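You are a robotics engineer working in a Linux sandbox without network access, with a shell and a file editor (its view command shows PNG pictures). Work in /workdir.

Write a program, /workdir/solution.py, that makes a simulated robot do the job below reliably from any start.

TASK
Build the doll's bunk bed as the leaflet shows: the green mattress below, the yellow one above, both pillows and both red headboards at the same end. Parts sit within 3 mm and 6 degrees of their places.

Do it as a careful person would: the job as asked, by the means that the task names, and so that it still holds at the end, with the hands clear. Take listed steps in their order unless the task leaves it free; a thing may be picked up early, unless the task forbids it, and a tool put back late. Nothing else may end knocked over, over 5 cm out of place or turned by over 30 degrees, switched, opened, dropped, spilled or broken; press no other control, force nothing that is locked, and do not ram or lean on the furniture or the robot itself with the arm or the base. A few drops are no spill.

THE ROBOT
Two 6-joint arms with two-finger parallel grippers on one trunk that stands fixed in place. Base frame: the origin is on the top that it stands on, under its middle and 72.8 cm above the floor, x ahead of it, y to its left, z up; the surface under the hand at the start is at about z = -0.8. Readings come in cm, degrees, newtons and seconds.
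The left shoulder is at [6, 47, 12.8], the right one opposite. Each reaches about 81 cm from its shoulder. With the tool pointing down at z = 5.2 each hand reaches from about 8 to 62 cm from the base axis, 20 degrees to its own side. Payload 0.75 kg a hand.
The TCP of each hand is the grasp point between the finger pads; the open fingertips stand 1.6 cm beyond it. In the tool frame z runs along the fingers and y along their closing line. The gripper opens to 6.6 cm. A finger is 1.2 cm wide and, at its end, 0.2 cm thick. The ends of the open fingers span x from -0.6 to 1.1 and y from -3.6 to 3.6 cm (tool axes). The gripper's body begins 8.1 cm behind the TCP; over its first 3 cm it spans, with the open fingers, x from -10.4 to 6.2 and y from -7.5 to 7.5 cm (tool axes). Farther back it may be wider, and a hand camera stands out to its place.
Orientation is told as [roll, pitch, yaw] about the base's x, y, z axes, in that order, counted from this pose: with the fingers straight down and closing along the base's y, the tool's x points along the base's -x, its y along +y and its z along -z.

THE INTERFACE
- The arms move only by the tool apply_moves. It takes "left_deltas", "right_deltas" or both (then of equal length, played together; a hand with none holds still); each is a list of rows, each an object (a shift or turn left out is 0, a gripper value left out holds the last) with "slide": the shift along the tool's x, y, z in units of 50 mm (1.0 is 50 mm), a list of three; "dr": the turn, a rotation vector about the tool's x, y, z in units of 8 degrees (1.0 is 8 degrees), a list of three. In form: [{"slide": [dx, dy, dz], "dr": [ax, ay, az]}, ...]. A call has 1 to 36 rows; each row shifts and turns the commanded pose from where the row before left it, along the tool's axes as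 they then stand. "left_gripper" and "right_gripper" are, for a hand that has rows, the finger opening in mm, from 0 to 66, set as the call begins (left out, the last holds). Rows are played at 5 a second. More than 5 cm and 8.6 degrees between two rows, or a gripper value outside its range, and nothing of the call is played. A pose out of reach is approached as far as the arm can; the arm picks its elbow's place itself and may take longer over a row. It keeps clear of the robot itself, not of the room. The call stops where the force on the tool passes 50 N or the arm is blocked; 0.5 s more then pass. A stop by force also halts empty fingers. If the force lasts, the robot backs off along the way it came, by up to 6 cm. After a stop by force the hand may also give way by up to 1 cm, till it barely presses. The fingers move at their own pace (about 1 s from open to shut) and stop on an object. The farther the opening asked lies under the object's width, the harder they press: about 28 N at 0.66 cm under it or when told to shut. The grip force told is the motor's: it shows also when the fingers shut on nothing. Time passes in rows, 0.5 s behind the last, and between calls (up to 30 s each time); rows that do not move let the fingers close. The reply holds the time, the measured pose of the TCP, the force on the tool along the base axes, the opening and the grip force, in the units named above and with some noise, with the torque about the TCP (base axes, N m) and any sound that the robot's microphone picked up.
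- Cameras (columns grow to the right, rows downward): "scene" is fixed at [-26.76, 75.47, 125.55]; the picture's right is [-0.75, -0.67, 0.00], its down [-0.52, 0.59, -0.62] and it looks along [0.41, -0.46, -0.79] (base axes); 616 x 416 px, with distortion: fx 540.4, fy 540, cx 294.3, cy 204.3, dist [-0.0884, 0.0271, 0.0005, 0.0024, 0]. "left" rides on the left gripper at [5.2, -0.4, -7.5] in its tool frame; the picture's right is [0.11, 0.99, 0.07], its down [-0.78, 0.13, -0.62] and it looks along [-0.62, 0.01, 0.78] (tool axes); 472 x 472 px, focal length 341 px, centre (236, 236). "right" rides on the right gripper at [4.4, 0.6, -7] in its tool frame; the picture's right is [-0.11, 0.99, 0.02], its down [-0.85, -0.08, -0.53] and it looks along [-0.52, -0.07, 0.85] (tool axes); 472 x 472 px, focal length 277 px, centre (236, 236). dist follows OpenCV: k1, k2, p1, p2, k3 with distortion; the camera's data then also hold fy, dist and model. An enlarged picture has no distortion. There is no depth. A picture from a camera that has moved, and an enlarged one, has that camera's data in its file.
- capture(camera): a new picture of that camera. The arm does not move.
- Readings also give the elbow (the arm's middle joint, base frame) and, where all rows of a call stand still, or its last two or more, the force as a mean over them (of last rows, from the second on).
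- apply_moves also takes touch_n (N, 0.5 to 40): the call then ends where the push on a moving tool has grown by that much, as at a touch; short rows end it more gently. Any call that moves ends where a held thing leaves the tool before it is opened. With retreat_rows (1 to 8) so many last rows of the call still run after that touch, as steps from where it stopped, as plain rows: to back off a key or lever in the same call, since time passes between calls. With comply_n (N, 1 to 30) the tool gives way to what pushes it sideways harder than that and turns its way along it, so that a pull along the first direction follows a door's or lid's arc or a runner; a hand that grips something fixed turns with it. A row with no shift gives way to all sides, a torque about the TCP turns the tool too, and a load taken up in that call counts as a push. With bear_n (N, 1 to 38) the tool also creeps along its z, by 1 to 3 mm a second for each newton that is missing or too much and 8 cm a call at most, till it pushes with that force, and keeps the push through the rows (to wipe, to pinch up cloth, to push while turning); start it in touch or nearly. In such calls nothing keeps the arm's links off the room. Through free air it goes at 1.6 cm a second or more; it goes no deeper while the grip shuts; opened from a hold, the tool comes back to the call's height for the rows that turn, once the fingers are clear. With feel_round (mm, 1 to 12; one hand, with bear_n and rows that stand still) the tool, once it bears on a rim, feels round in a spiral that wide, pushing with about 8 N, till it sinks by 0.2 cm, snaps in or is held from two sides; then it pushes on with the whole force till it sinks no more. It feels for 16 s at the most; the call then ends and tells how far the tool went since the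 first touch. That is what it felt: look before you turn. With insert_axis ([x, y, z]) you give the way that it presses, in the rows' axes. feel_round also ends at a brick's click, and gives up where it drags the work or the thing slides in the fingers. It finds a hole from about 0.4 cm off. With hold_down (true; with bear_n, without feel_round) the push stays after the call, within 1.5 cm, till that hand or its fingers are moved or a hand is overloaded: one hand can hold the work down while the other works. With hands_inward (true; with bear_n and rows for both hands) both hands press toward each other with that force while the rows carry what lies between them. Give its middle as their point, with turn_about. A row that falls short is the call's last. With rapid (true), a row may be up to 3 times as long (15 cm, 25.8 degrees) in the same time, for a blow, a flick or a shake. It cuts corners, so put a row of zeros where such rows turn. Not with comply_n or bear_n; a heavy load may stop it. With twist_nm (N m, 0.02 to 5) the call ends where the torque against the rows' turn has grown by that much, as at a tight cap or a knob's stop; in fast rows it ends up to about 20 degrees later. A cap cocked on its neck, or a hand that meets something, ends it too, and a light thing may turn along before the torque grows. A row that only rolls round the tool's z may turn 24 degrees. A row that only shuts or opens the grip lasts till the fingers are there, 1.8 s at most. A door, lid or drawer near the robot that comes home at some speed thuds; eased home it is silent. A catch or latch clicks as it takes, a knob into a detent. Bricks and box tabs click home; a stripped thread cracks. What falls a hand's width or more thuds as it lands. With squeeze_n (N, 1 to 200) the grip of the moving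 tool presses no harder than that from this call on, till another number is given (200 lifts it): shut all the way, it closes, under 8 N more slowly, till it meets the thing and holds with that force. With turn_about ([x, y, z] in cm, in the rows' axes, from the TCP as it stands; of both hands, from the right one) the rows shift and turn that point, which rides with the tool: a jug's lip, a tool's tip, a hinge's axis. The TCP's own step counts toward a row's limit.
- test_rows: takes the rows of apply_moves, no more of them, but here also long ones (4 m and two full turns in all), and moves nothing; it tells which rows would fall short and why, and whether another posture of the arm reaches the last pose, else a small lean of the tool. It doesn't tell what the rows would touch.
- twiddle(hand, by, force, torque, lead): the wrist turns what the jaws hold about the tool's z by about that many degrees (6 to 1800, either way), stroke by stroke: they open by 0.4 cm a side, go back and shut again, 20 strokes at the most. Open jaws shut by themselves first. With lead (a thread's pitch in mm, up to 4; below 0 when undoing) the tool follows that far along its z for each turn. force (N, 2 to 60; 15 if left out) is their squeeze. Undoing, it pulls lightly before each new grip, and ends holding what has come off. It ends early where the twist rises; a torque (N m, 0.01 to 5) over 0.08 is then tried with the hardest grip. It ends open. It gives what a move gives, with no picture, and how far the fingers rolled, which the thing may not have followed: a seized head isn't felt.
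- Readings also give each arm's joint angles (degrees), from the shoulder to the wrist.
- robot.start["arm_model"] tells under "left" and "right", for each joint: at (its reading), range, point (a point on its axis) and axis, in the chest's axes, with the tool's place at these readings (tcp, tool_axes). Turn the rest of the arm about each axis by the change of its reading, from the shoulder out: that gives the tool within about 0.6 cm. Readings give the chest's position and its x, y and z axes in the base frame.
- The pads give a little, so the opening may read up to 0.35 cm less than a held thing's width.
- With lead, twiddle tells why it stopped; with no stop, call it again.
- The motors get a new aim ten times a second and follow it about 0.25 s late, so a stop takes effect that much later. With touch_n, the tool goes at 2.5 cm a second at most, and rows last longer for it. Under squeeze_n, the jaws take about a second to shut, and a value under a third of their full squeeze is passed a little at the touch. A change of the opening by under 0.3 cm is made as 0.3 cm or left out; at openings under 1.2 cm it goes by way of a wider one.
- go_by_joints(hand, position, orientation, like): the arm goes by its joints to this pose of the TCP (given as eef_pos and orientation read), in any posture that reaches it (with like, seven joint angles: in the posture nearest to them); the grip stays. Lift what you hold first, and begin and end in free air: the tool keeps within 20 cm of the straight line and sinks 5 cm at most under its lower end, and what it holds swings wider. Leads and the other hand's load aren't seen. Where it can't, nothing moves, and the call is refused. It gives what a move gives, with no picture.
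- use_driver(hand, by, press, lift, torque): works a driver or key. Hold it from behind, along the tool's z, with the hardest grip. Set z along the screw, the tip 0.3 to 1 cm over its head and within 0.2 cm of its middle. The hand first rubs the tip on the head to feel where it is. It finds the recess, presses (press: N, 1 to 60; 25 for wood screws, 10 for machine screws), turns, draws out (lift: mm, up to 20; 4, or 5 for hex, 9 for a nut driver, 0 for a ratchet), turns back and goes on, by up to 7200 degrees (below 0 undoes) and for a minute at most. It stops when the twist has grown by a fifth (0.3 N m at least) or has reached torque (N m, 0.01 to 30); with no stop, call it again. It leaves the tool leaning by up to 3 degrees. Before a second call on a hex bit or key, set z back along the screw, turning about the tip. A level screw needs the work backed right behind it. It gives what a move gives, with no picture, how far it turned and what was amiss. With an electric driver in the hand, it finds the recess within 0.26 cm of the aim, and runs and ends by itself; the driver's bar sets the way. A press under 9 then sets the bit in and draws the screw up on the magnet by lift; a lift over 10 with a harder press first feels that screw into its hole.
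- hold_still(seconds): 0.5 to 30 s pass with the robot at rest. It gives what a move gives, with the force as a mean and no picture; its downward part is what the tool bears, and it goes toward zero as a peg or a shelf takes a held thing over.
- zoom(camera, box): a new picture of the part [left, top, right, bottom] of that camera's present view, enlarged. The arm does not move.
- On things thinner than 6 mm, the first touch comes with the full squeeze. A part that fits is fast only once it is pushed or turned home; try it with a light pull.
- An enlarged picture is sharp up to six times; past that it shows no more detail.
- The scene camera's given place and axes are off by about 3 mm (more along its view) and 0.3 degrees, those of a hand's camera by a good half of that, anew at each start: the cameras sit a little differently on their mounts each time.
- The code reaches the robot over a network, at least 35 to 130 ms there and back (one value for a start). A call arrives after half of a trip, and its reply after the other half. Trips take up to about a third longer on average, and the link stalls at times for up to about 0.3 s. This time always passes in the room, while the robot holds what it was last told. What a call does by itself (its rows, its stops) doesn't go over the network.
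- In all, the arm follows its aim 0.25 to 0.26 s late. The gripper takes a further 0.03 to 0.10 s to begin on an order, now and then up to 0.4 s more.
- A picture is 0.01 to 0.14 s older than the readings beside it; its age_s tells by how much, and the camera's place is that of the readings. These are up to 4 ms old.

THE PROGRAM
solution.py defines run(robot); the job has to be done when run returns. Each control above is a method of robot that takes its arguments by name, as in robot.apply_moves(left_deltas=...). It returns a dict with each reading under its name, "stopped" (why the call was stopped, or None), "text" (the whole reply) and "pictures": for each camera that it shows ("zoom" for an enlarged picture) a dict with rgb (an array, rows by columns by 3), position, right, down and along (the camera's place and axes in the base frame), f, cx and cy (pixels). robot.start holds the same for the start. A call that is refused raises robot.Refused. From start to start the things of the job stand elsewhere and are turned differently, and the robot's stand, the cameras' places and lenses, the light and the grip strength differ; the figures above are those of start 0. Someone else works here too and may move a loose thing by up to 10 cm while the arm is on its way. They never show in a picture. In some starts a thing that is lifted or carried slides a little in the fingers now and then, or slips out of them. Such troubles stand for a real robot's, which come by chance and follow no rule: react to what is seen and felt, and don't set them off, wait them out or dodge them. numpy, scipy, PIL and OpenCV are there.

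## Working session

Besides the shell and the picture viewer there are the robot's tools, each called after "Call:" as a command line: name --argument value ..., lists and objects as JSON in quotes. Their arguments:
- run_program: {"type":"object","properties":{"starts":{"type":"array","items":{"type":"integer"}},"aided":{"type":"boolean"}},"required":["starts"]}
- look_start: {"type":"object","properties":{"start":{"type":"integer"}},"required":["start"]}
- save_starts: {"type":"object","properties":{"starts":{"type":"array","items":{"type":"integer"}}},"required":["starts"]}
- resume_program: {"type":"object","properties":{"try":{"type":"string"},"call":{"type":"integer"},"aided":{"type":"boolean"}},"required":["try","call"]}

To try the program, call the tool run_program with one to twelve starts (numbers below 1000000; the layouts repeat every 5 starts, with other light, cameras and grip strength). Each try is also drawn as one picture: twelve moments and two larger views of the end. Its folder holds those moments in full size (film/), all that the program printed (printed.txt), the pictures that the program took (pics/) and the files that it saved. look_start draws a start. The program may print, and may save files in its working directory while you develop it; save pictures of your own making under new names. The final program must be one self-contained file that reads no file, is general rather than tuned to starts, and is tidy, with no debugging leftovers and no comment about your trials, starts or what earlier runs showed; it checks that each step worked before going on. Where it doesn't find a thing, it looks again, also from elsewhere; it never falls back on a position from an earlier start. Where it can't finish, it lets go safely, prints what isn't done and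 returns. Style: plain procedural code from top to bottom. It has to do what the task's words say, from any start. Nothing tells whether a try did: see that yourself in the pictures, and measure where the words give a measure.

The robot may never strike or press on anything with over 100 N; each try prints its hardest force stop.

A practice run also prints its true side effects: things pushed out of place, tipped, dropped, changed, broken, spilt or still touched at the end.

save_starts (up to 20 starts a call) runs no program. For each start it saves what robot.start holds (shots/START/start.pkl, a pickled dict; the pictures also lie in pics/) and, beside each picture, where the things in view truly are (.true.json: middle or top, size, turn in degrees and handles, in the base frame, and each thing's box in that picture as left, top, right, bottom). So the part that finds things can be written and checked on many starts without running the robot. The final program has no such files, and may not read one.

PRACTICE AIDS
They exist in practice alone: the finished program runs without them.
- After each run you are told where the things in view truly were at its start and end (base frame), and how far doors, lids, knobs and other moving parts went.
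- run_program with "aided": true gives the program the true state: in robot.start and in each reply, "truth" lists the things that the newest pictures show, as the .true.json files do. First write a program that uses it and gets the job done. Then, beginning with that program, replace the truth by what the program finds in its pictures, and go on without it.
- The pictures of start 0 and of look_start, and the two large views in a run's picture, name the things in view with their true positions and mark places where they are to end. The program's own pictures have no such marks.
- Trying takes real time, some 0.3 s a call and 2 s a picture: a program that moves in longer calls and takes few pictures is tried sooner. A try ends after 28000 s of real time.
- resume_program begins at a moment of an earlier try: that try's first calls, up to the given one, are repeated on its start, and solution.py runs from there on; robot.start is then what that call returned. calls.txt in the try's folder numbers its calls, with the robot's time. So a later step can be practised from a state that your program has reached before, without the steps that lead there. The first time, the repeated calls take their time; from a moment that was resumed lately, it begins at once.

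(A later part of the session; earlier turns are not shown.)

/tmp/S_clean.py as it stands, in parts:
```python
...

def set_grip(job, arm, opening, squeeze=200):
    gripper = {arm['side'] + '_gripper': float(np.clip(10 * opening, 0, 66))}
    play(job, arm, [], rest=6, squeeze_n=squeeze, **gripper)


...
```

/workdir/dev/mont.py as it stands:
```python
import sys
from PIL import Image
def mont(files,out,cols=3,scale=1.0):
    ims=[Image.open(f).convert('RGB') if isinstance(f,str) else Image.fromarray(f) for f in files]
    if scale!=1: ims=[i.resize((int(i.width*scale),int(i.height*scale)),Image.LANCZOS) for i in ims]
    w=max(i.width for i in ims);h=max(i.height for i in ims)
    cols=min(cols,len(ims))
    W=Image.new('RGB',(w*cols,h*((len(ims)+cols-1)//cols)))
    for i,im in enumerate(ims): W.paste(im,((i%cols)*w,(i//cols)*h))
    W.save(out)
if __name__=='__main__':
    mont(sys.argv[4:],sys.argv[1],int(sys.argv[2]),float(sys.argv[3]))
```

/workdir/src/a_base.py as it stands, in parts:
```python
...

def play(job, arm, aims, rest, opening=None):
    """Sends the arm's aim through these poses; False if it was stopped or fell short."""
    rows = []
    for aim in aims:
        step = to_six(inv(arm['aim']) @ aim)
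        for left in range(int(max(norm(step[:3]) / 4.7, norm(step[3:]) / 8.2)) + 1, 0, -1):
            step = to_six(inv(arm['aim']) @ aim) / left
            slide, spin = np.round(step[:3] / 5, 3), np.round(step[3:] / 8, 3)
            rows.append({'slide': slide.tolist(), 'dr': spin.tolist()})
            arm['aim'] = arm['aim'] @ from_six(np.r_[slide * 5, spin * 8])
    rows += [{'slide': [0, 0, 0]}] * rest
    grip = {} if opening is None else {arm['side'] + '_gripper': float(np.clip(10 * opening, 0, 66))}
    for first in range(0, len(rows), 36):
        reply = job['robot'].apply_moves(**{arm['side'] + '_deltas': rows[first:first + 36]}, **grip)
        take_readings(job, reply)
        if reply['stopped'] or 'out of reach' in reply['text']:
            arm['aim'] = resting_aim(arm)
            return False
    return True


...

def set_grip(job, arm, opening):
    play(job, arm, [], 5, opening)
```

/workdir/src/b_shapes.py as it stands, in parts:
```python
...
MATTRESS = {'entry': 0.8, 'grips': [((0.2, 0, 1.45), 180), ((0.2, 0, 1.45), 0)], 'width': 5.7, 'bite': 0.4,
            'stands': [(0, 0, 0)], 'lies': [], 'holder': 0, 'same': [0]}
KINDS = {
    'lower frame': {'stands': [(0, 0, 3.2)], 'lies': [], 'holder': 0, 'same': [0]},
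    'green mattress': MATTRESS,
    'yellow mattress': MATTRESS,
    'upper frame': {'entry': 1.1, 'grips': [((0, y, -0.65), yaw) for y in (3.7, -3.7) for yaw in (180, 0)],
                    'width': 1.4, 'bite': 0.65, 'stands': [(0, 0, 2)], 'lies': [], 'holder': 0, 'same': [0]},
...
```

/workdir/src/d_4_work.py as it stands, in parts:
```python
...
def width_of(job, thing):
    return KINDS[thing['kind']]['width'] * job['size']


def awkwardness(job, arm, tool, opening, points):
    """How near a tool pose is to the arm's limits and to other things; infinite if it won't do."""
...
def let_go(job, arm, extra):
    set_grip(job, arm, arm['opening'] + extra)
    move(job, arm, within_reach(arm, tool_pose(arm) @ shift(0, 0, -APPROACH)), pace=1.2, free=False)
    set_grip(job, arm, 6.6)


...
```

```bash
cd /workdir && cat src/d_4_work.py dev/debug.py build.sh
```

```text
# ---------------------------------------------------------------- picking up

APPROACH = 3.5


def frame_of(job, kind):
    return next(thing for thing in job['things'] if thing['kind'] == kind)


def seat_of(job, step):
    return frame_of(job, step[1])['pose'] @ shift(*np.multiply(step[2], job['size']))


def width_of(job, thing):
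    return KINDS[thing['kind']]['width'] * job['size']


def awkwardness(job, arm, tool, opening, points):
    """How near a tool pose is to the arm's limits and to other things; infinite if it won't do."""
    joints = min(joint_room(arm, tool), joint_room(arm, raised(tool, APPROACH)))
    if joints < 1:
        return np.inf
    boxes = hand_boxes(opening)
    tips, rest = boxes[boxes[:, 5] > -2], boxes[boxes[:, 5] <= -2]
    at_tips = min(gap(points, tips, tool), room_left(carry(tool, box_corners(tips)), job['board'] - 0.3))
    at_rest = min(gap(points, rest, tool), room_left(carry(tool, box_corners(rest)), job['board']))
    if at_tips < -0.3 or at_rest < 0:
        return np.inf
    return max(0, 1 - joints / 12) + 2 * max(0, 0.5 - at_tips) + max(0, 1.5 - at_rest)


def plan_grip(job, thing, seat):
    """The easiest way to hold a thing both where it is and in its seat:
    (cost, arm, its turn as it lies, tool pose in the part, its turn in the seat)."""
    kind, points, plans = KINDS[thing['kind']], obstacles(job, thing), []
    turns, width = [turn(0, 0, yaw) for yaw in kind['same']], width_of(job, thing)
    for arm, (point, yaw), lean in product(job['arms'].values(), kind['grips'], range(-65, 66, 5)):
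        grip = (shift(*np.multiply(point, job['size'])) @ turn(0, 0, yaw) @ DOWN @ turn(0, lean, 0)
                @ shift(0, 0, kind['bite'] - TIP))
        cost = abs(lean + 5) / 25 + max(0, lean - 5, -25 - lean) / 10
        ends = []
        for T, opening in ((thing['pose'], min(width + 1.6, 6.6)), (seat, width + 0.5)):
            costs = [awkwardness(job, arm, T @ same @ grip, opening, points) for same in turns]
            ends.append([(c, same, joints_for(arm, T @ same @ grip)) for c, same in zip(costs, turns) if c < np.inf])
            if not ends[0]:
                break
        else:
            plans += [(cost + a[0] + b[0] + (abs(a[2][5] - b[2][5]) + abs(a[2][3]) + abs(b[2][3]) + abs(b[2][5]) / 4) / 200,
                       arm, a[1], grip, b[1]) for a, b in product(*ends)]
    return min(plans, key=lambda plan: plan[0], default=None)


def look_closely(job, arm, thing, reach):
    """Updates a loose thing's pose from the hand's camera; False if it isn't there."""
    T, score = fit(job['shapes'][thing['kind']], thing['pose'], [snap(job, arm, spots_of(job, thing))],
                   (reach, reach, 0.15, 1.5, 1.5, 5), reach, covers_for(job, thing))
    if score > 0.6:
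        thing['pose'] = T
    return score > 0.6


def holds(job, arm, thing):
    return -0.5 < arm['opening'] - width_of(job, thing) < 0.3


def let_go(job, arm, extra):
    set_grip(job, arm, arm['opening'] + extra)
    move(job, arm, within_reach(arm, tool_pose(arm) @ shift(0, 0, -APPROACH)), pace=1.2, free=False)
    set_grip(job, arm, 6.6)


def pick_up(job, arm, thing, grip):
    """True once the thing hangs in the fingers. A thing that is no longer there is forgotten."""
    if not travel(job, arm, thing['pose'] @ grip @ shift(0, 0, -APPROACH)):
        return False
    there = look_closely(job, arm, thing, 0.6)
    if there:
        move(job, arm, thing['pose'] @ grip @ shift(0, 0, -2), opening=width_of(job, thing) + 1.6)
        for _ in range(3):
            move(job, arm, thing['pose'] @ grip, pace=0.8)
            if norm((tool_pose(arm) - thing['pose'] @ grip)[:3, 3]) < 0.17:
                break
        set_grip(job, arm, 0)
    else:
        job['things'] = [other for other in job['things'] if other is not thing]
    if not (there and holds(job, arm, thing)):
        let_go(job, arm, 1.6)
        return False
    thing['grip'] = inv(thing['pose']) @ tool_pose(arm)
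    up = thing['pose'][:3, 2] if thing['pose'][2, 2] > 0.99 else np.array([0, 0, 1])
    move(job, arm, shift(*APPROACH * up) @ tool_pose(arm), pace=0.8)
    return True


# ---------------------------------------------------------------- seating


def follow_bed(job, arm, base):
    """Looks whether the frame is still where it was, and takes over a small shift."""
    T, score = fit(job['shapes'][base['kind']], base['pose'], [snap(job, arm, spots_of(job, base))],
                   (0.5, 0.5, 0.02, 0.05, 0.05, 3), 0.5, covers_for(job, base))
    if score > 0.6:
        change = T @ inv(base['pose'])
        for thing in job['things']:
            if thing is base or thing['seated'] and thing.get('base') is base:
                thing['pose'] = change @ thing['pose']
    return score > 0.6


def measure(job, arm, thing, seat):
    """Finds a part's pose over its frame with both cameras, each set right by the frame in its own picture."""
    shape, base = job['shapes'][thing['kind']], thing['base']
    around = spots_of(job, base)
    around = around[box_distances(shape['bounds'], carry(inv(seat), around)).min(1) < 3]
    pictures = [snap(job, each, np.vstack([spots_of(job, thing), carry(seat, shape['spots']), around]))
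                for each in (arm, other_arm(job, arm))]
    for picture in pictures:
        T, score = fit(job['shapes'][base['kind']], base['pose'], [picture], (0.15, 0.15, 0.05, 0.1, 0.1, 0.3), 0.3,
                       covers_for(job, base), seat)
        if score > 0.55:
            change = base['pose'] @ inv(T)
            picture['camera'] = change @ picture['camera']
            picture['covers'] = [(fingers, change @ tool) for fingers, tool in picture['covers']]
    T, score = fit(shape, thing['pose'], pictures, (0.3, 0.15, 0.3, 1.5, 4, 1.5), 0.5, covers_for(job, thing),
                   thing['pose'] @ thing['grip'])
    if score > 0.6:
        thing['pose'] = T
    return score > 0.6


def measure_grip(job, arm, thing, seat):
    thing['pose'] = tool_pose(arm) @ inv(thing['grip'])
    if not (holds(job, arm, thing) and measure(job, arm, thing, seat)):
        return False
    thing['grip'] = inv(thing['pose']) @ tool_pose(arm)
    return True


def off_seat(thing, seat):
    """How far a part is from its seat: sideways, upwards, and its turn."""
    six = to_six(inv(seat) @ thing['pose'])
    return norm(six[:2]), six[2], norm(six[3:5] if thing['kind'] == 'post' else six[3:])


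def seat_part(job, arm, thing, step, same):
    """Carries the held part to its seat, lowers it in and lets go; True if it then sits there."""
    entry = KINDS[thing['kind']]['entry'] * job['size']
    follow_bed(job, other_arm(job, arm), thing['base'])
    seat = seat_of(job, step) @ same
    travel(job, arm, raised(seat, entry + 1.5) @ thing['grip'], thing)
    for _ in range(6):
        if not measure_grip(job, arm, thing, seat):
            break
        move(job, arm, raised(seat, entry + 0.4) @ thing['grip'], pace=0.6)
        if not measure_grip(job, arm, thing, seat):
            break
        move(job, arm, raised(seat, -0.2) @ thing['grip'], pace=0.35, free=False)
        if not measure_grip(job, arm, thing, seat) or off_seat(thing, seat)[1] < 0.15:
            break
        move(job, arm, raised(seat, entry + 1.0) @ thing['grip'], pace=0.6)
    let_go(job, arm, 0.8)
    if not measure(job, arm, thing, seat):
        return False
    aside, above, turned = off_seat(thing, seat)
    return aside < 0.27 and abs(above) < 0.2 and turned < 4


def run(robot):
    job = start_job(robot)
    for arm in job['arms'].values():
        park(job, arm)
    if not calibrate(job):
        print('Not done: the lower frame was not found.')
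        return
    places = [(-4, -22, 0), (10, -22, 0), (-4, 22, 0), (10, 22, 0)]
    places += [(x, y * sign, -35 * sign) for sign in (1, -1) for x in (10, -4) for y in (30, 12)]
    for step in STEPS:
        for attempt in range(3):
            survey(job, places)
            loose = [thing for thing in job['things'] if thing['kind'] == step[0] and not thing['seated']]
            plans = [(plan_grip(job, thing, seat_of(job, step)), thing) for thing in loose]
            plans = [(plan, thing) for plan, thing in plans if plan]
            if not plans:
                continue
            (_, arm, lying, grip, same), thing = min(plans, key=lambda pair: pair[0][0] - 9 * ('base' in pair[1]))
            thing['pose'], thing['base'] = thing['pose'] @ lying, frame_of(job, step[1])
            stand_by(job, other_arm(job, arm))
            if pick_up(job, arm, thing, grip) and seat_part(job, arm, thing, step, same):
                thing['seated'] = True
                break
        else:
            print('Not done:', step[0])
            break
    for arm in job['arms'].values():
        stand_by(job, arm)


# ---- debug hooks (dev only)
import pickle, time
np.set_printoptions(suppress=True, linewidth=200, precision=2)
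_DBG = dict(n=0, log=open('log.txt', 'w'), moves=[], truth={}, t0=time.time(), job=None, pics=[])
def dbg(*a):
    print(f"[{time.time()-_DBG['t0']:.0f}/{time.process_time():.0f}]", *a, file=_DBG['log'], flush=True)
def _wrap(name):
    def deco(f):
        orig = globals()[name]
        globals()[name] = lambda *a, **k: f(orig, *a, **k)
    return deco
@_wrap('make_picture')
def _(orig, shot, camera, covers=()):
    p = orig(shot, camera, covers); _DBG['n'] += 1; p['id'] = _DBG['n']
    _DBG['pics'].append(dict(id=p['id'], png=cv2.imencode('.png', shot['rgb'])[1], f=shot['f'], cx=shot['cx'], cy=shot['cy'], camera=camera.copy(), covers=list(covers), fits=[]))
    return p
@_wrap('fit')
def _(orig, shape, guess, pictures, spread, reach=0.5, covers=(), about=None):
    T, s = orig(shape, guess, pictures, spread, reach, covers, about)
    for p in pictures:
        _DBG['pics'][p['id'] - 1]['fits'].append(dict(shape=shape, guess=guess, T=T, score=s, camera=p['camera'].copy(), spread=spread, reach=reach, covers=list(covers), about=about, ids=[q['id'] for q in pictures]))
    return T, s
@_wrap('take_readings')
def _(orig, job, reply):
    _DBG['job'] = job; _DBG['reply'] = reply
    if reply.get('stopped') or 'out of reach' in reply.get('text', '') or 'sound' in reply.get('text', ''): dbg('!!', reply.get('stopped'), [l for l in reply['text'].split('\n') if not l.startswith(('left_', 'right_', 'chest', 'truth'))])
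    return orig(job, reply)
@_wrap('move')
def _(orig, job, arm, tool, *a, **k):
    q0 = arm['q']; r = orig(job, arm, tool, *a, **k); T = tool_pose(arm)
    _DBG['moves'].append(dict(side=arm['side'], q0=q0, goal=joints_for(arm, tool), q=arm['q'], tool=tool, T=T, k=k))
    dbg('    move', arm['side'][0], tool[:3, 3].round(1), 'miss', T[:3, 3] - tool[:3, 3], to_six(T @ inv(tool))[3:], 'F', _DBG['reply'][arm['side'] + '_wrist_force'], 't', _DBG['reply']['t'])
    return r
@_wrap('solve_errors')
def _(orig, job, s):
    r = orig(job, s); dbg('cal', r.round(1), round(job['size'], 4), to_six(job['bed'])); return r
def _dump():
    job = {k: v for k, v in _DBG['job'].items() if k != 'robot'}
    pickle.dump(dict(pics=_DBG['pics'], moves=_DBG['moves'], job=job, truth=_DBG['job']['robot'].start.get('truth'), extra=_DBG.get('extra')), open('log.pkl', 'wb'))
def _last(n): return ' '.join(f"#{p['id']}:" + ','.join('%.2f' % f['score'] for f in p['fits'][-5:]) for p in _DBG['pics'][n:])
@_wrap('spot')
def _(orig, job, arm, kind, *a, **k):
    n = _DBG['n']; m = len(job['things']); r = orig(job, arm, kind, *a, **k)
    if _DBG['n'] > n: dbg('spot', kind, _last(n), '->', *[to_six(t['pose']).round(1) for t in job['things'][m:]])
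    return r
@_wrap('plan_grip')
def _(orig, job, thing, *a, **k):
    r = orig(job, thing, *a, **k)
    dbg('plan', thing['kind'], r and (round(float(r[0]), 2), r[1]['side'], 'lean', round(float(np.degrees(np.arcsin(r[3][2, 0]))))), r and joints_for(r[1], thing['pose'] @ r[2] @ r[3]).round()); return r
@_wrap('look_closely')
def _(orig, job, arm, thing, *a, **k):
    n = _DBG['n']; T = thing['pose']; r = orig(job, arm, thing, *a, **k); dbg('  look', r, _last(n), to_six(inv(T) @ thing['pose'])); return r
@_wrap('follow_bed')
def _(orig, job, arm, thing, *a, **k):
    n = _DBG['n']; T = thing['pose']; r = orig(job, arm, thing, *a, **k); dbg('  bed', r, _last(n), to_six(inv(T) @ thing['pose'])); return r
@_wrap('measure')
def _(orig, job, arm, thing, seat, *a, **k):
    n = _DBG['n']; T = thing['pose']; r = orig(job, arm, thing, seat, *a, **k)
    dbg('  meas', r, _last(n), 'd', to_six(inv(T) @ thing['pose']), 'off', to_six(inv(seat) @ thing['pose']), 'reg', *[(inv(seat) @ p['fits'][0]['T'] @ inv(p['fits'][0]['guess']) @ seat)[:3, 3] for p in _DBG['pics'][n:n + 2]]); return r
@_wrap('set_grip')
def _(orig, job, arm, o):
    r = orig(job, arm, o); dbg('    grip', round(o, 2), arm['opening'], _DBG['reply'][arm['side'] + '_grasp_force']); return r
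@_wrap('pick_up')
def _(orig, job, arm, thing, *a, **k):
    r = orig(job, arm, thing, *a, **k); dbg('PICK', thing['kind'], r, arm['opening']); return r
@_wrap('seat_part')
def _(orig, job, arm, thing, *a, **k):
    r = orig(job, arm, thing, *a, **k); dbg('SEAT', thing['kind'], r); return r
@_wrap('run')
def _(orig, robot):
    try: return orig(robot)
    finally: _dump()
#!/bin/bash
# build.sh [extra files]: concatenates src into solution.py
cd /workdir; cat src/a_base.py src/b_shapes.py src/c_vision.py src/d_*.py "$@" > solution.py; cp solution.py dev/S.py; python3 -m py_compile solution.py; rm -rf __pycache__
```

```bash
cd /workdir && cat runs/011_start1/log.txt | cut -c1-260; cat dev/dv.py
```

```text
[2/0]     move l [24. 36. 28.] miss [ 0.09  0.02 -0.1 ] [0.28 0.02 0.1 ] F [4.3, -3.2, 2.8] t 3.8
[5/0]     move r [ 24. -36.  28.] miss [ 0.09  0.03 -0.08] [-0.47  0.25 -0.1 ] F [4.8, 3.6, 2.0] t 7.4
[7/0]     move l [28.2  6.2 28.8] miss [-0.13  0.06 -0.11] [ 0.03  0.22 -0.28] F [-6.8, 8.1, -5.0] t 11.1
[9/2] cal [0.] 0.9698 [22.37 -2.    3.3   0.    0.   80.96]
[16/2]     move l [19.4  2.  20.7] miss [ 0.14 -0.12 -0.18] [-0.01 -0.11  0.2 ] F [2.8, -9.9, 2.5] t 22.6
[17/2] cal [0.5 0.2] 0.975 [23.54 -2.07  2.82  0.    0.   82.73]
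[19/2]     move l [14.5 12.4 21.4] miss [-0.06 -0.05 -0.02] [ 0.37  0.23 -0.21] F [0.3, -6.9, 1.4] t 26.4
[21/3] cal [0.9 0.2 0.3] 0.9592 [23.5  -1.47  3.36  0.    0.   84.44]
[25/3]     move l [21.9 12.2 24.2] miss [ 0.02 -0.07  0.01] [-0.08  0.06  0.11] F [-3.3, 4.9, -3.5] t 32.9
[26/3] cal [0.9 0.3 0.3 0.2] 0.9669 [23.45 -1.66  3.25  0.    0.   84.57]
[31/3]     move l [22.5  2.5 21.4] miss [ 0.01 -0.01  0.08] [ 0.23 -0.16 -0.42] F [-2.2, 6.1, -1.9] t 39.6
[32/4] cal [0.9 0.3 0.3 0.3 0.9] 0.9672 [23.49 -1.75  3.25  0.    0.   84.75]
[34/4]     move l [38.2  9.  22.3] miss [-0.24 -0.04  0.  ] [-0.08  0.11  0.32] F [-11.4, 5.0, -2.9] t 43.1
[35/4] cal [1.  0.5 0.4 0.3 0.8 0.7] 0.9656 [23.53 -1.77  3.22  0.    0.   84.85]
[38/4]     move l [20.9 -2.8 21.1] miss [ 0.06 -0.03 -0.46] [0.32 0.15 0.03] F [1.4, -2.5, 3.2] t 48.6
[40/5] cal [1.  0.8 0.4 0.5 0.8 0.7 0.5] 0.9655 [23.52 -1.73  3.24  0.    0.   84.78]
[43/5]     move l [33.3 11.6 23.3] miss [0.02 0.19 0.14] [-0.24 -0.22 -0.13] F [7.2, -4.0, 1.7] t 53.5
[44/5] cal [1.1 0.9 0.4 0.4 0.8 0.7 0.5 0.6] 0.9651 [23.52 -1.74  3.23  0.    0.   84.75]
[46/5]     move l [23.2 15.7 21.8] miss [ 0.01 -0.02  0.25] [-0.12  0.03  0.08] F [4.4, -4.2, 1.8] t 57.1
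[47/6] cal [1.2 1.  0.4 0.6 0.7 0.7 0.7 0.5 0.6] 0.9663 [23.51 -1.74  3.25  0.    0.   84.75]
[53/6]     move l [16.2 20.4 27.6] miss [ 0.05 -0.05  0.16] [-0.08 -0.04  0.02] F [1.6, -2.8, -2.1] t 66.5
[54/6] cal [1.2 0.9 0.3 0.7 0.7 0.7 0.8 0.5 0.4 0.4] 0.9649 [23.52 -1.73  3.25  0.    0.   84.8 ]
[56/6]     move r [26.6 -7.9 28.8] miss [-0.05 -0.07 -0.19] [-0.   -0.03 -0.2 ] F [-6.6, -8.7, -6.8] t 70.6
[60/9] cal [1.2 0.9 0.3 0.7 0.7 0.7 0.8 0.5 0.4 0.4 0.2] 0.965 [24.37 -1.28  3.32  0.    0.   85.81]
[64/9]     move r [ 14.8 -15.3  23.3] miss [ 0.01  0.09 -0.1 ] [-0.12  0.11  0.14] F [1.5, 4.8, 1.7] t 79.1
[66/10] cal [1.3 0.9 0.3 0.7 0.7 0.7 0.8 0.5 0.4 0.4 0.3 0.2] 0.9644 [24.3  -1.14  3.14  0.    0.   85.73]
[69/10]     move r [20.   0.1 22.4] miss [-0.09  0.01  0.06] [0.32 0.04 0.34] F [-3.6, -14.7, -5.8] t 84.6
[70/11] cal [1.3 0.9 0.3 0.7 0.7 0.7 0.8 0.5 0.5 0.4 0.4 0.3 0.2] 0.964 [24.28 -1.03  3.2   0.    0.   85.7 ]
[73/11]     move r [ 25.5 -18.5  23.3] miss [0.07 0.08 0.07] [-0.36  0.23  0.17] F [6.0, 4.3, 1.6] t 89.7
[75/12] cal [1.3 0.9 0.3 0.7 0.7 0.7 0.8 0.5 0.4 0.4 0.5 0.3 0.2 0.1] 0.9643 [24.11 -1.05  3.19  0.    0.   85.49]
[78/12]     move r [26.  -6.8 22.6] miss [ 0.04 -0.03  0.06] [ 0.15 -0.09 -0.04] F [-4.5, -8.5, -4.0] t 95.2
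[80/13] cal [1.3 0.9 0.3 0.6 0.7 0.7 0.8 0.5 0.5 0.4 0.7 0.5 0.2 0.4 0.5] 0.9637 [24.11 -1.03  3.27  0.    0.   85.49]
[89/13]     move r [ 11.5 -15.   21.6] miss [-0.06  0.06 -0.05] [-0.09  0.02 -0.18] F [-1.4, 5.2, 1.3] t 106.8
[90/14] cal [1.3 0.9 0.3 0.6 0.7 0.7 0.8 0.5 0.5 0.4 0.7 0.5 0.3 0.3 0.5 0.4] 0.9637 [24.11 -1.04  3.27  0.    0.   85.49]
[94/14]     move r [ 30.7 -12.   26.2] miss [-0.08 -0.01  0.12] [-0.18 -0.12  0.23] F [-7.9, -6.2, -5.5] t 112.4
[96/15] cal [1.2 0.9 0.3 0.7 0.7 0.7 0.8 0.5 0.4 0.4 0.8 0.5 0.5 0.4 0.5 0.4 0.5] 0.9647 [24.12 -1.04  3.27  0.    0.   85.5 ]
[98/15]     move r [ 20.5 -17.4  23.7] miss [ 0.11 -0.04 -0.08] [-0.22 -0.07  0.05] F [4.9, 3.8, 2.9] t 116.5
[99/15] cal [1.2 0.9 0.3 0.7 0.7 0.7 0.8 0.5 0.4 0.4 0.9 0.8 0.8 0.6 0.6 0.5 0.5 1. ] 0.9654 [24.15 -1.04  3.27  0.    0.   85.54]
[102/15]     move r [17.6 -4.5 28. ] miss [ 0.14 -0.02  0.14] [ 0.28  0.2  -0.18] F [-0.8, -8.9, -6.4] t 121.1
[104/16] cal [1.3 0.9 0.3 0.6 0.7 0.7 0.8 0.5 0.5 0.4 1.  0.7 0.6 0.7 0.5 0.6 0.4 1.1 0.6] 0.9637 [24.15 -1.04  3.26  0.    0.   85.53]
[109/17]     move r [ 14.7 -23.2  28.6] miss [-0.1   0.14 -0.06] [0.06 0.04 0.06] F [0.6, 4.0, 4.4] t 129.8
[110/17] cal [1.3 0.9 0.3 0.6 0.7 0.6 0.8 0.5 0.5 0.4 1.2 0.6 0.8 0.6 0.6 0.6 0.6 1.1 0.7 0.5] 0.9619 [24.12 -1.06  3.24  0.    0.   85.5 ]
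[112/18]     move r [ 14.6 -23.1  30.4] miss [ 0.01 -0.03 -0.06] [ 0.3  -0.08 -0.11] F [-1.6, -3.8, -4.2] t 132.4
[114/18]     move r [ 17.4 -23.2  30.4] miss [-0.08 -0.18 -0.01] [-0.05  0.08 -0.25] F [-2.8, -4.7, -6.1] t 136.6
[117/19] spot yellow mattress #22:0.79,0.80,0.79,0.79,0.57 -> [ 21.7 -34.9  -0.3  -2.4   0.6 175.8]
[125/23] spot ladder #23:0.44,0.37,0.38,0.43,0.38 #24:0.51,0.60,0.50,0.49,0.56 #25:0.21,0.05,0.21,0.11,0.20 ->
[127/24] spot guard rail #26:0.85,0.85,0.85,0.85,0.85 -> [ 32.8 -21.2   1.7  -1.5  -0.2  84.9]
[132/26] spot slat #27:0.91,0.91,0.91,0.91,0.91 #28:0.90,0.89,0.89,0.89,0.90 #29:0.85,0.85,0.85,0.85,0.85 -> [ 19.  -26.4   0.6   0.9  -2.2  85.5] [ 19.3 -21.5   0.6   0.2  -0.2  85.5] [ 19.7 -16.7   0.7   0.8   3.   85.9]
[133/26]     move r [ 31.4 -23.2  30.4] miss [ 0.11 -0.06 -0.12] [ 0.11 -0.27  0.05] F [-6.4, -5.2, -5.8] t 148.2
[139/29] spot ladder #31:0.71,0.71,0.71,0.23,0.71 -> [ 32.5 -33.1  12.2   2.6   2.5  85.5]
[141/30]     move r [ 15.9 -22.4  30.3] miss [-0.01 -0.03  0.09] [-0.04 -0.01  0.01] F [2.2, 4.1, 4.0] t 155.7
[142/30]     move r [ 15.9 -22.4  28.2] miss [-0.21  0.06 -0.01] [-0.11 -0.   -0.02] F [2.7, 3.4, 4.6] t 157.1
[143/30]     move l [16.5 20.9 30.3] miss [ 0.12 -0.03  0.02] [ 0.17 -0.1   0.27] F [-0.6, 3.5, -4.5] t 158.7
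[146/30]     move l [17.5 21.2 30.3] miss [-0.25  0.04 -0.1 ] [-0.24  0.21 -0.75] F [-3.1, 4.3, -4.8] t 162.9
[149/31] spot green mattress #33:0.77,0.60,0.84,0.77,0.63 -> [22.1 21.9  0.1 -1.1 -0.  85.2]
[153/33] spot upper frame #34:0.83,0.83,0.83,0.83,0.83 -> [ 33.8  21.1   2.1   0.1   0.3 -95.6]
[155/33]     move l [31.5 21.2 30.3] miss [-0.01  0.19 -0.11] [0.03 0.08 0.43] F [-5.1, 3.9, -5.0] t 169.3
[158/34] spot post #36:0.80,0.80,0.80,0.79,0.80 #37:0.77,0.77,0.76,0.77,0.77 #38:0.83,0.83,0.83,0.83,0.83 #39:0.73,0.75,0.72,0.72,0.73 -> [42.8 26.   5.1  0.2 -1.   8.1] [41.9 14.4  5.1 -0.6 -0.9 -3.2] [42.2 18.3  5.2 -0.2 -0.7 -0. ] [42.5 22.1  5.1  0.  -0.7 
[158/34] plan green mattress (0.58, 'left', 'lean', -5) [-56. -78. 121.  -2.  43.  47.]
[161/34]     move l [22.1 22.5 30.2] miss [ 0.13 -0.12  0.01] [0.04 0.07 0.23] F [5.0, -5.5, 4.2] t 175.0
[164/34]     move l [22.1 22.5  6.1] miss [ 0.09  0.06 -0.03] [ 0.34 -0.18  0.12] F [0.5, -0.3, 3.8] t 178.2
[164/34]   look True #40:0.95 [-0.01 -0.04 -0.01  0.74 -0.59  0.38]
[165/34]     move l [22.2 22.3  4.6] miss [0.05 0.15 0.1 ] [-0.1   0.03 -0.13] F [0.4, -0.3, 3.7] t 179.7
[166/34]     move l [22.2 22.2  2.7] miss [-0.01  0.02  0.1 ] [ 0.11 -0.08  0.25] F [0.4, -0.8, 3.7] t 181.7
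[168/34]     grip 0 2.59 28.1
[170/34]     grip 4.19 4.33 6.0
[172/34]     move l [22.2 22.5  6.1] miss [-0.    0.09 -0.07] [-0.16  0.19  0.19] F [0.2, -0.6, -4.7] t 187.9
[173/34]     grip 6.6 6.59 0.0
[173/34] PICK green mattress False 6.59
[173/34] plan green mattress (0.58, 'left', 'lean', -5) [-56. -78. 120.  -2.  45.  47.]
[174/34]     move l [22.2 22.5  6.1] miss [-0.08  0.02 -0.06] [0.16 0.17 0.03] F [-2.3, 5.4, -0.7] t 191.5
[175/34]   look True #41:0.95 [ 0.5  -0.    0.01  0.01  0.05  0.44]
[176/34]     move l [22.2 22.8  4.7] miss [ 0.05 -0.08 -0.01] [ 0.02 -0.21 -0.34] F [0.5, -1.1, 3.3] t 193.0
[177/34]     move l [22.2 22.7  2.7] miss [-0.14 -0.02 -0.  ] [-0.01  0.1  -0.09] F [1.9, -1.7, 3.4] t 195.0
[179/34]     grip 0 2.59 28.7
[181/34]     grip 4.19 4.33 6.0
[183/34]     move l [22. 23.  6.] miss [ 0.16  0.11 -0.01] [0.2  0.05 0.28] F [0.7, -0.3, -4.3] t 201.6
[184/34]     grip 6.6 6.59 0.0
[184/34] PICK green mattress False 6.59
[184/35] plan green mattress (0.58, 'left', 'lean', -5) [-55. -79. 121.  -2.  44.  47.]
[185/35]     move l [22.3 23.   6.1] miss [-0.02  0.03  0.05] [-0.05 -0.11  0.01] F [-4.1, 5.0, -0.2] t 204.8
[186/35]   look True #42:0.95 [ 0.49  0.08 -0.01  0.07  0.   -0.09]
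[186/35]     move l [22.2 23.3  4.6] miss [0.13 0.03 0.04] [-0.14  0.13  0.23] F [0.4, -1.3, 4.0] t 206.3
[188/35]     move l [22.2 23.2  2.6] miss [ 0.05 -0.01  0.02] [-0.03  0.02  0.31] F [0.6, 0.1, 3.6] t 208.3
[190/35]     grip 0 2.59 28.7
[192/35]     grip 4.19 4.33 6.2
[194/35]     move l [22.2 23.5  6. ] miss [ 0.03 -0.03  0.  ] [ 0.29 -0.06 -0.12] F [-0.8, -0.2, -5.0] t 215.1
[195/35]     grip 6.6 6.59 0.1
[195/35] PICK green mattress False 6.59
[197/35]     move l [22.2 23.5 28.1] miss [-0.06 -0.03 -0.03] [ 0.23 -0.09  0.02] F [-3.3, 3.6, -5.0] t 219.8
[199/35]     move l [16.3 20.3 28.1] miss [-0.01  0.03  0.11] [-0.1  -0.09  0.03] F [3.1, -2.7, 4.5] t 222.8
import sys,os,pickle,time
sys.path.insert(0,'/workdir/dev')
_src=''.join(open('/workdir/src/'+f).read() for f in sorted(os.listdir('/workdir/src')) if f.endswith('.py'))
open('/tmp/S_clean.py','w').write(_src);exec(compile(_src,'/tmp/S_clean.py','exec'))
from mont import mont
np.set_printoptions(suppress=True,linewidth=200,precision=2)
def load(run): return pickle.load(open(f'/workdir/runs/{run}/log.pkl','rb'))
def getpic(L,i):
    e=L['pics'][i-1];p=make_picture(dict(rgb=cv2.imdecode(e['png'],1),f=e['f'],cx=e['cx'],cy=e['cy']),e['camera'],e['covers']);p['raw']=cv2.imdecode(e['png'],1);p['id']=i;return p
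def dot(im,uv,c,r=12):
    for u,v in np.reshape(uv,(-1,2)): cv2.circle(im,(int(np.clip(u,-999,999)*16),int(np.clip(v,-999,999)*16)),r,c,-1,cv2.LINE_AA,4)
def drawbox(im,p,boxes,T,c=(0,255,0)):
    for b in boxes:
        P=carry(T,box_corners([b]))
        for i in range(8):
            for k in(1,2,4):
                if not i&k:
                    Q=np.linspace(P[i],P[i+k],20);Q=Q[carry(inv(p['camera']),Q)[:,2]>.5]
                    if len(Q)>1: cv2.polylines(im,[(project(p,Q)*16).astype(np.int32)],False,c,1,cv2.LINE_AA,4)
def draw(p,items,im=None,text=''):
    im=p['raw'].copy() if im is None else im
    for (sh,T,*cv),c in zip(items,[(0,255,0),(255,0,255),(0,255,255),(255,255,0)]*9): dot(im,seen_edges(sh,T,p,cv[0] if cv else [])[1],c,10)
    cv2.putText(im,f"{p['id']} {text}",(3,14),0,.5,(0,0,0),3);cv2.putText(im,f"{p['id']} {text}",(3,14),0,.5,(255,255,255));return im
def show(run,ids,cols=3,scale=1,plain=False):
    L=load(run) if isinstance(run,str) else run;ims=[]
    for i in ids:
        p=getpic(L,i);last={}
        for f in L['pics'][i-1]['fits']: last[id(f['shape'])]=f
        im=p['raw'].copy()
        for f,c in zip(last.values(),[(0,255,0),(255,0,255),(0,255,255),(255,255,0)]*9):
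            p['camera']=f['camera']
            if not plain: dot(im,seen_edges(f['shape'],f['T'],p,f['covers'])[1],c,10)
        ims.append(draw(p,[],im,' '.join(f"{f['score']:.2f}" for f in last.values())))
    mont(ims,'/workdir/pics/m.png',cols,scale)
if __name__=='__main__':
    show(sys.argv[1],[int(a) for a in sys.argv[4:]],int(sys.argv[2]),abs(float(sys.argv[3])),float(sys.argv[3])<0)
NAMES={'bed post':'post','upper bunk frame':'upper frame','bed slat':'slat','bunk ladder':'ladder','lower bunk frame':'lower frame'}
def truths(L,k):
    job=L['job'];t=[t for t in L['truth'] if t['name']=='lower bunk frame'][0]
    G=job['bed']@inv(shift(*t['centre'][:2],t['foot_top_z'][0]+3.2*job['size'])@turn(0,0,t['yaw']+180))
    return carry(G,[t_['centre'] for t_ in L['truth'] if NAMES.get(t_['name'],t_['name'])==k])
```

```bash
cd /workdir && ls runs/011_start1 runs/011_start1/film; cat runs/011_start1/calls.txt | tail -30 | cut -c1-200; grep -v "move" runs/011_start2/log.txt | tail -32 | cut -c1-250
```

```text
runs/011_start1:
calls.txt
film
film.png
log.pkl
log.txt
pics
printed.txt
solution.py

runs/011_start1/film:
00_0s.png
01_20s.png
02_40s.png
03_54s.png
04_79s.png
05_90s.png
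06_112s.png
07_130s.png
08_156s.png
09_175s.png
10_208s.png
11_223s.png
70 169.9 s zoom
71 170.0 s zoom
72 170.2 s zoom
73 175.0 s apply_moves
74 178.2 s apply_moves
75 178.3 s zoom
76 179.7 s apply_moves
77 181.7 s apply_moves
78 183.9 s apply_moves
79 185.7 s apply_moves
80 187.9 s apply_moves
81 190.0 s apply_moves
82 191.5 s apply_moves
83 191.6 s zoom
84 193.0 s apply_moves
85 195.0 s apply_moves
86 197.6 s apply_moves
87 199.4 s apply_moves
88 201.6 s apply_moves
89 203.4 s apply_moves
90 204.8 s apply_moves
91 204.9 s zoom
92 206.3 s apply_moves
93 208.3 s apply_moves
94 211.1 s apply_moves
95 212.9 s apply_moves
96 215.1 s apply_moves
97 216.8 s apply_moves
98 219.8 s apply_moves
99 222.8 s apply_moves
[84/13] cal [1.5 0.7 0.9 1.1 0.6 1.6 1.7 0.8 1.1 1.1 0.5 0.4 0.5 0.4 0.4] 0.9849 [24.92  1.47  3.49  0.    0.   89.47]
[88/14] cal [1.5 0.7 0.8 1.1 0.6 1.6 1.6 0.8 1.  1.2 0.9 0.6 0.4 0.3 0.5 0.6] 0.9819 [24.78  1.51  3.53  0.    0.   89.29]
[98/15] cal [1.5 0.7 0.8 1.2 0.7 1.6 1.6 0.8 1.  1.2 1.  0.6 0.4 0.5 0.5 0.6 0.5] 0.9816 [24.82  1.52  3.51  0.    0.   89.35]
[102/16] cal [1.5 0.7 0.8 1.1 0.6 1.6 1.6 0.8 1.  1.2 1.  0.7 0.5 0.6 0.5 0.7 0.4 0.7] 0.9819 [24.84  1.52  3.51  0.    0.   89.37]
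[106/17] cal [1.5 0.7 0.8 1.1 0.7 1.6 1.6 0.8 1.  1.2 1.1 0.6 0.6 0.7 0.5 0.6 0.4 0.8 1.1] 0.9817 [24.87  1.51  3.5   0.    0.   89.42]
[112/18] cal [1.5 0.7 0.8 1.2 0.7 1.7 1.6 0.8 1.  1.2 1.1 0.6 0.6 0.7 0.4 0.5 0.4 0.9 1.1 0.2] 0.9813 [24.83  1.51  3.52  0.    0.   89.37]
[122/20] spot yellow mattress #22:0.88,0.76,0.88,0.88,0.73 -> [ 24.6 -32.9   0.2  -1.3  -1.5 179.5]
[130/25] spot ladder #23:0.30,0.27,0.28,0.34,0.29 #24:0.36,0.40,0.79,0.30,0.30 -> [ 35.2 -30.5  12.7   1.7   1.9  89.6]
[131/25] spot guard rail #25:0.85,0.85,0.85,0.85,0.85 -> [ 35.  -18.3   2.   -0.9  -0.5  90.1]
[136/28] spot slat #26:0.92,0.92,0.92,0.92,0.92 #27:0.95,0.95,0.95,0.95,0.95 #28:0.84,0.84,0.84,0.92,0.84 -> [ 21.2 -19.6   1.4   0.7   2.3 137.8] [ 21.2 -24.5   1.3  -1.    0.1  89.4] [ 21.3 -14.6   1.2  -1.1   0.2  89.4]
[150/31] spot green mattress #31:0.95,0.60,0.95,0.95,0.72 -> [21.3 24.6  0.4 -0.6 -0.7 89.3]
[154/33] spot upper frame #32:0.77,0.77,0.77,0.78,0.78 -> [ 33.3  25.1   2.5   0.3   0.3 -98.8]
[160/34] spot post #34:0.77,0.77,0.77,0.75,0.76 #35:0.76,0.77,0.78,0.75,0.74 #36:0.82,0.82,0.82,0.82,0.82 #37:0.82,0.81,0.83,0.83,0.81 -> [41.8 18.4  5.5 -0.6 -1.2 -4. ] [41.9 22.4  5.4 -0.1 -0.6  1.8] [41.9 26.3  5.5  0.1 -0.7  0.1] [42.  30.3  5.5 
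[160/34] plan green mattress (0.65, 'left', 'lean', -5) [-51. -84. 127.  -9.  43.  44.]
[165/34]   look True #38:0.95 [-0.07 -0.01  0.06  0.82  0.36  0.07]
[169/34]     grip 0 2.64 28.8
[171/34]     grip 4.24 4.32 6.9
[175/34]     grip 6.6 6.61 0.1
[175/34] PICK green mattress False 6.61
[175/34] plan green mattress (0.66, 'left', 'lean', -5) [-51. -84. 127. -10.  44.  46.]
[176/35]   look True #39:0.95 [ 0.52 -0.01  0.03  0.11  0.02  0.43]
[180/35]     grip 0 2.64 28.7
[183/35]     grip 4.24 4.35 7.1
[186/35]     grip 6.6 6.55 0.1
[186/35] PICK green mattress False 6.55
[186/35] plan green mattress (0.67, 'left', 'lean', -5) [-50. -85. 128. -10.  44.  46.]
[188/35]   look True #40:0.95 [ 0.49  0.02 -0.    0.01 -0.01  0.43]
[191/35]     grip 0 2.67 28.5
[194/35]     grip 4.27 4.41 6.2
[195/35] !! stopped in row 4 (left hand): the held thing left the tool; the commanded pose is now the measured one ['t: 220.5', "left joints allow a turn about the tool's z of: [130.0, -220.0]", 'stopped in row 4 (left hand): the held thing left the 
[196/35]     grip 6.6 6.58 0.1
[196/35] PICK green mattress False 6.58
```

```bash
cd /workdir && python3 dev/dv.py 011_start1 3 1 22 23 24 31 33 40
```

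```text
(no output)
```

View /workdir/pics/m.png

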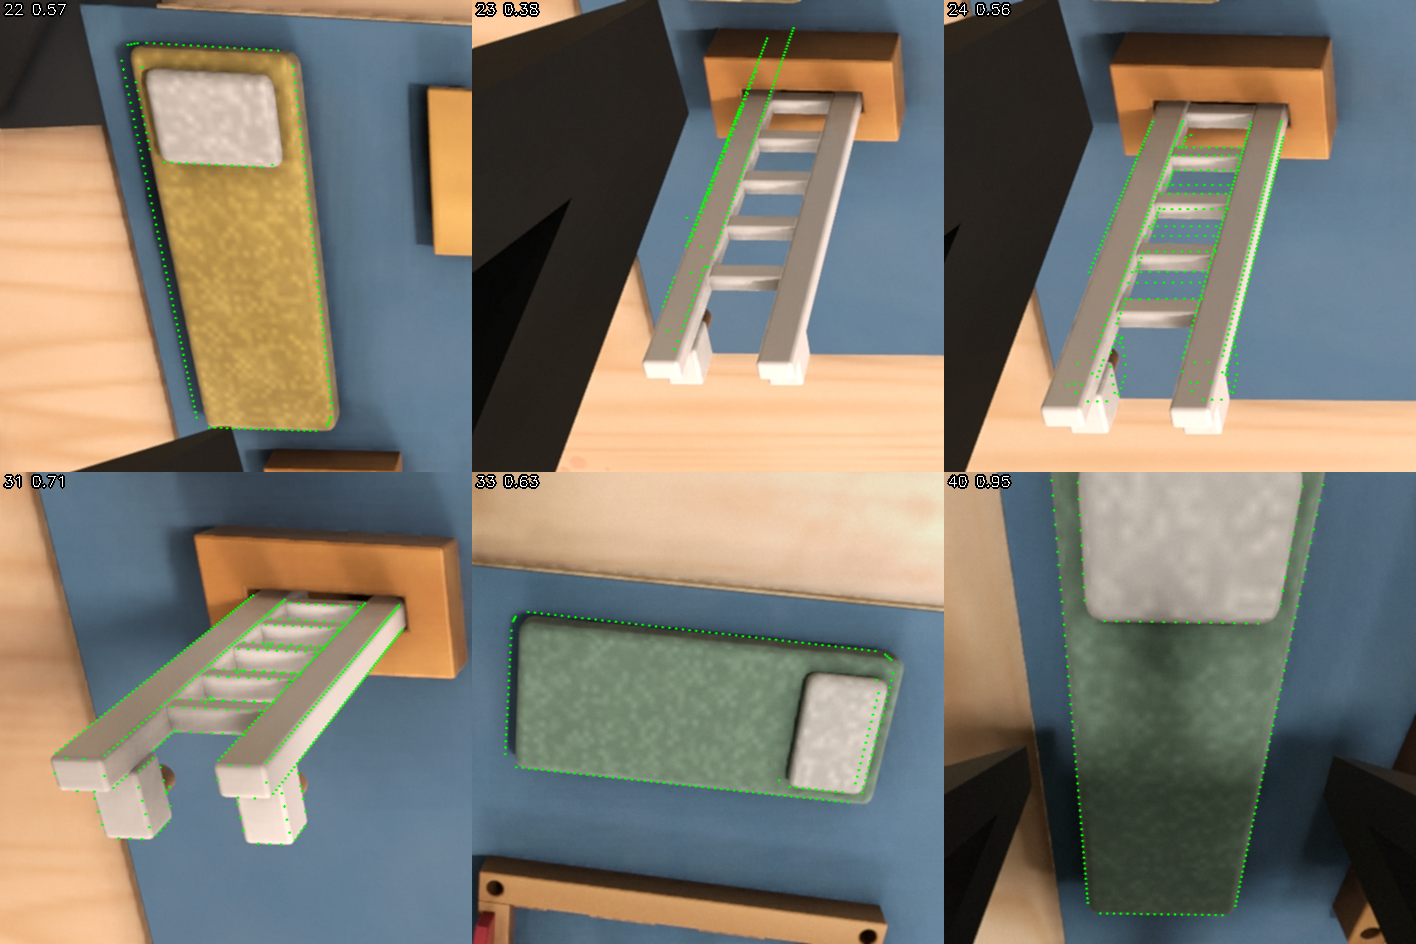

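```bash
cd /workdir && python3 - <<'E'
import re
def sub(f,a,b,n=1):
    s=open(f).read(); assert a in s,(f,a); open(f,'w').write(s.replace(a,b) if n==0 else s.replace(a,b,n))
sub('src/a_base.py','def play(job, arm, aims, rest, opening=None):','def play(job, arm, aims, rest, opening=None, squeeze=200):')
sub('src/a_base.py',"{arm['side'] + '_gripper': float(np.clip(10 * opening, 0, 66))}","{arm['side'] + '_gripper': float(np.clip(10 * opening, 0, 66)),\n                                       'squeeze_n': squeeze}")
sub('src/a_base.py',"def set_grip(job, arm, opening):\n    play(job, arm, [], 5, opening)","def set_grip(job, arm, opening, squeeze=200):\n    play(job, arm, [], 5, opening, squeeze)")
sub('src/d_4_work.py',"return -0.5 < arm['opening'] - width_of(job, thing) < 0.3","return -(2.5 if soft(thing) else 0.5) < arm['opening'] - width_of(job, thing) < 0.3")
sub('src/d_4_work.py',"def awkwardness(","def soft(thing):\n    return KINDS[thing['kind']] is MATTRESS\n\n\ndef awkwardness(")
sub('src/d_4_work.py',"set_grip(job, arm, 0)","set_grip(job, arm, 0, 5 if soft(thing) else 200)")
sub('src/d_4_work.py',"def let_go(job, arm, extra):\n    set_grip(job, arm, arm['opening'] + extra)","def let_go(job, arm, opening):\n    set_grip(job, arm, opening)")
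sub('src/d_4_work.py',"let_go(job, arm, 1.6)","let_go(job, arm, max(arm['opening'], width_of(job, thing)) + 1.6)")
sub('src/d_4_work.py',"let_go(job, arm, 0.8)","let_go(job, arm, width_of(job, thing) + 0.7)")
sub('dev/dv.py',"for f in L['pics'][i-1]['fits']: last[id(f['shape'])]=f","for f in L['pics'][i-1]['fits']:\n            if id(f['shape']) not in last or f['score']>=last[id(f['shape'])]['score']: last[id(f['shape'])]=f")
E
cat > dev/sub.py <<'E'
def sub(f,a,b,n=1):
    f='/workdir/'+f; s=open(f).read(); assert a in s,(f,a); open(f,'w').write(s.replace(a,b) if n==0 else s.replace(a,b,n))
E
./build.sh dev/debug.py
```

```text
(no output)
```

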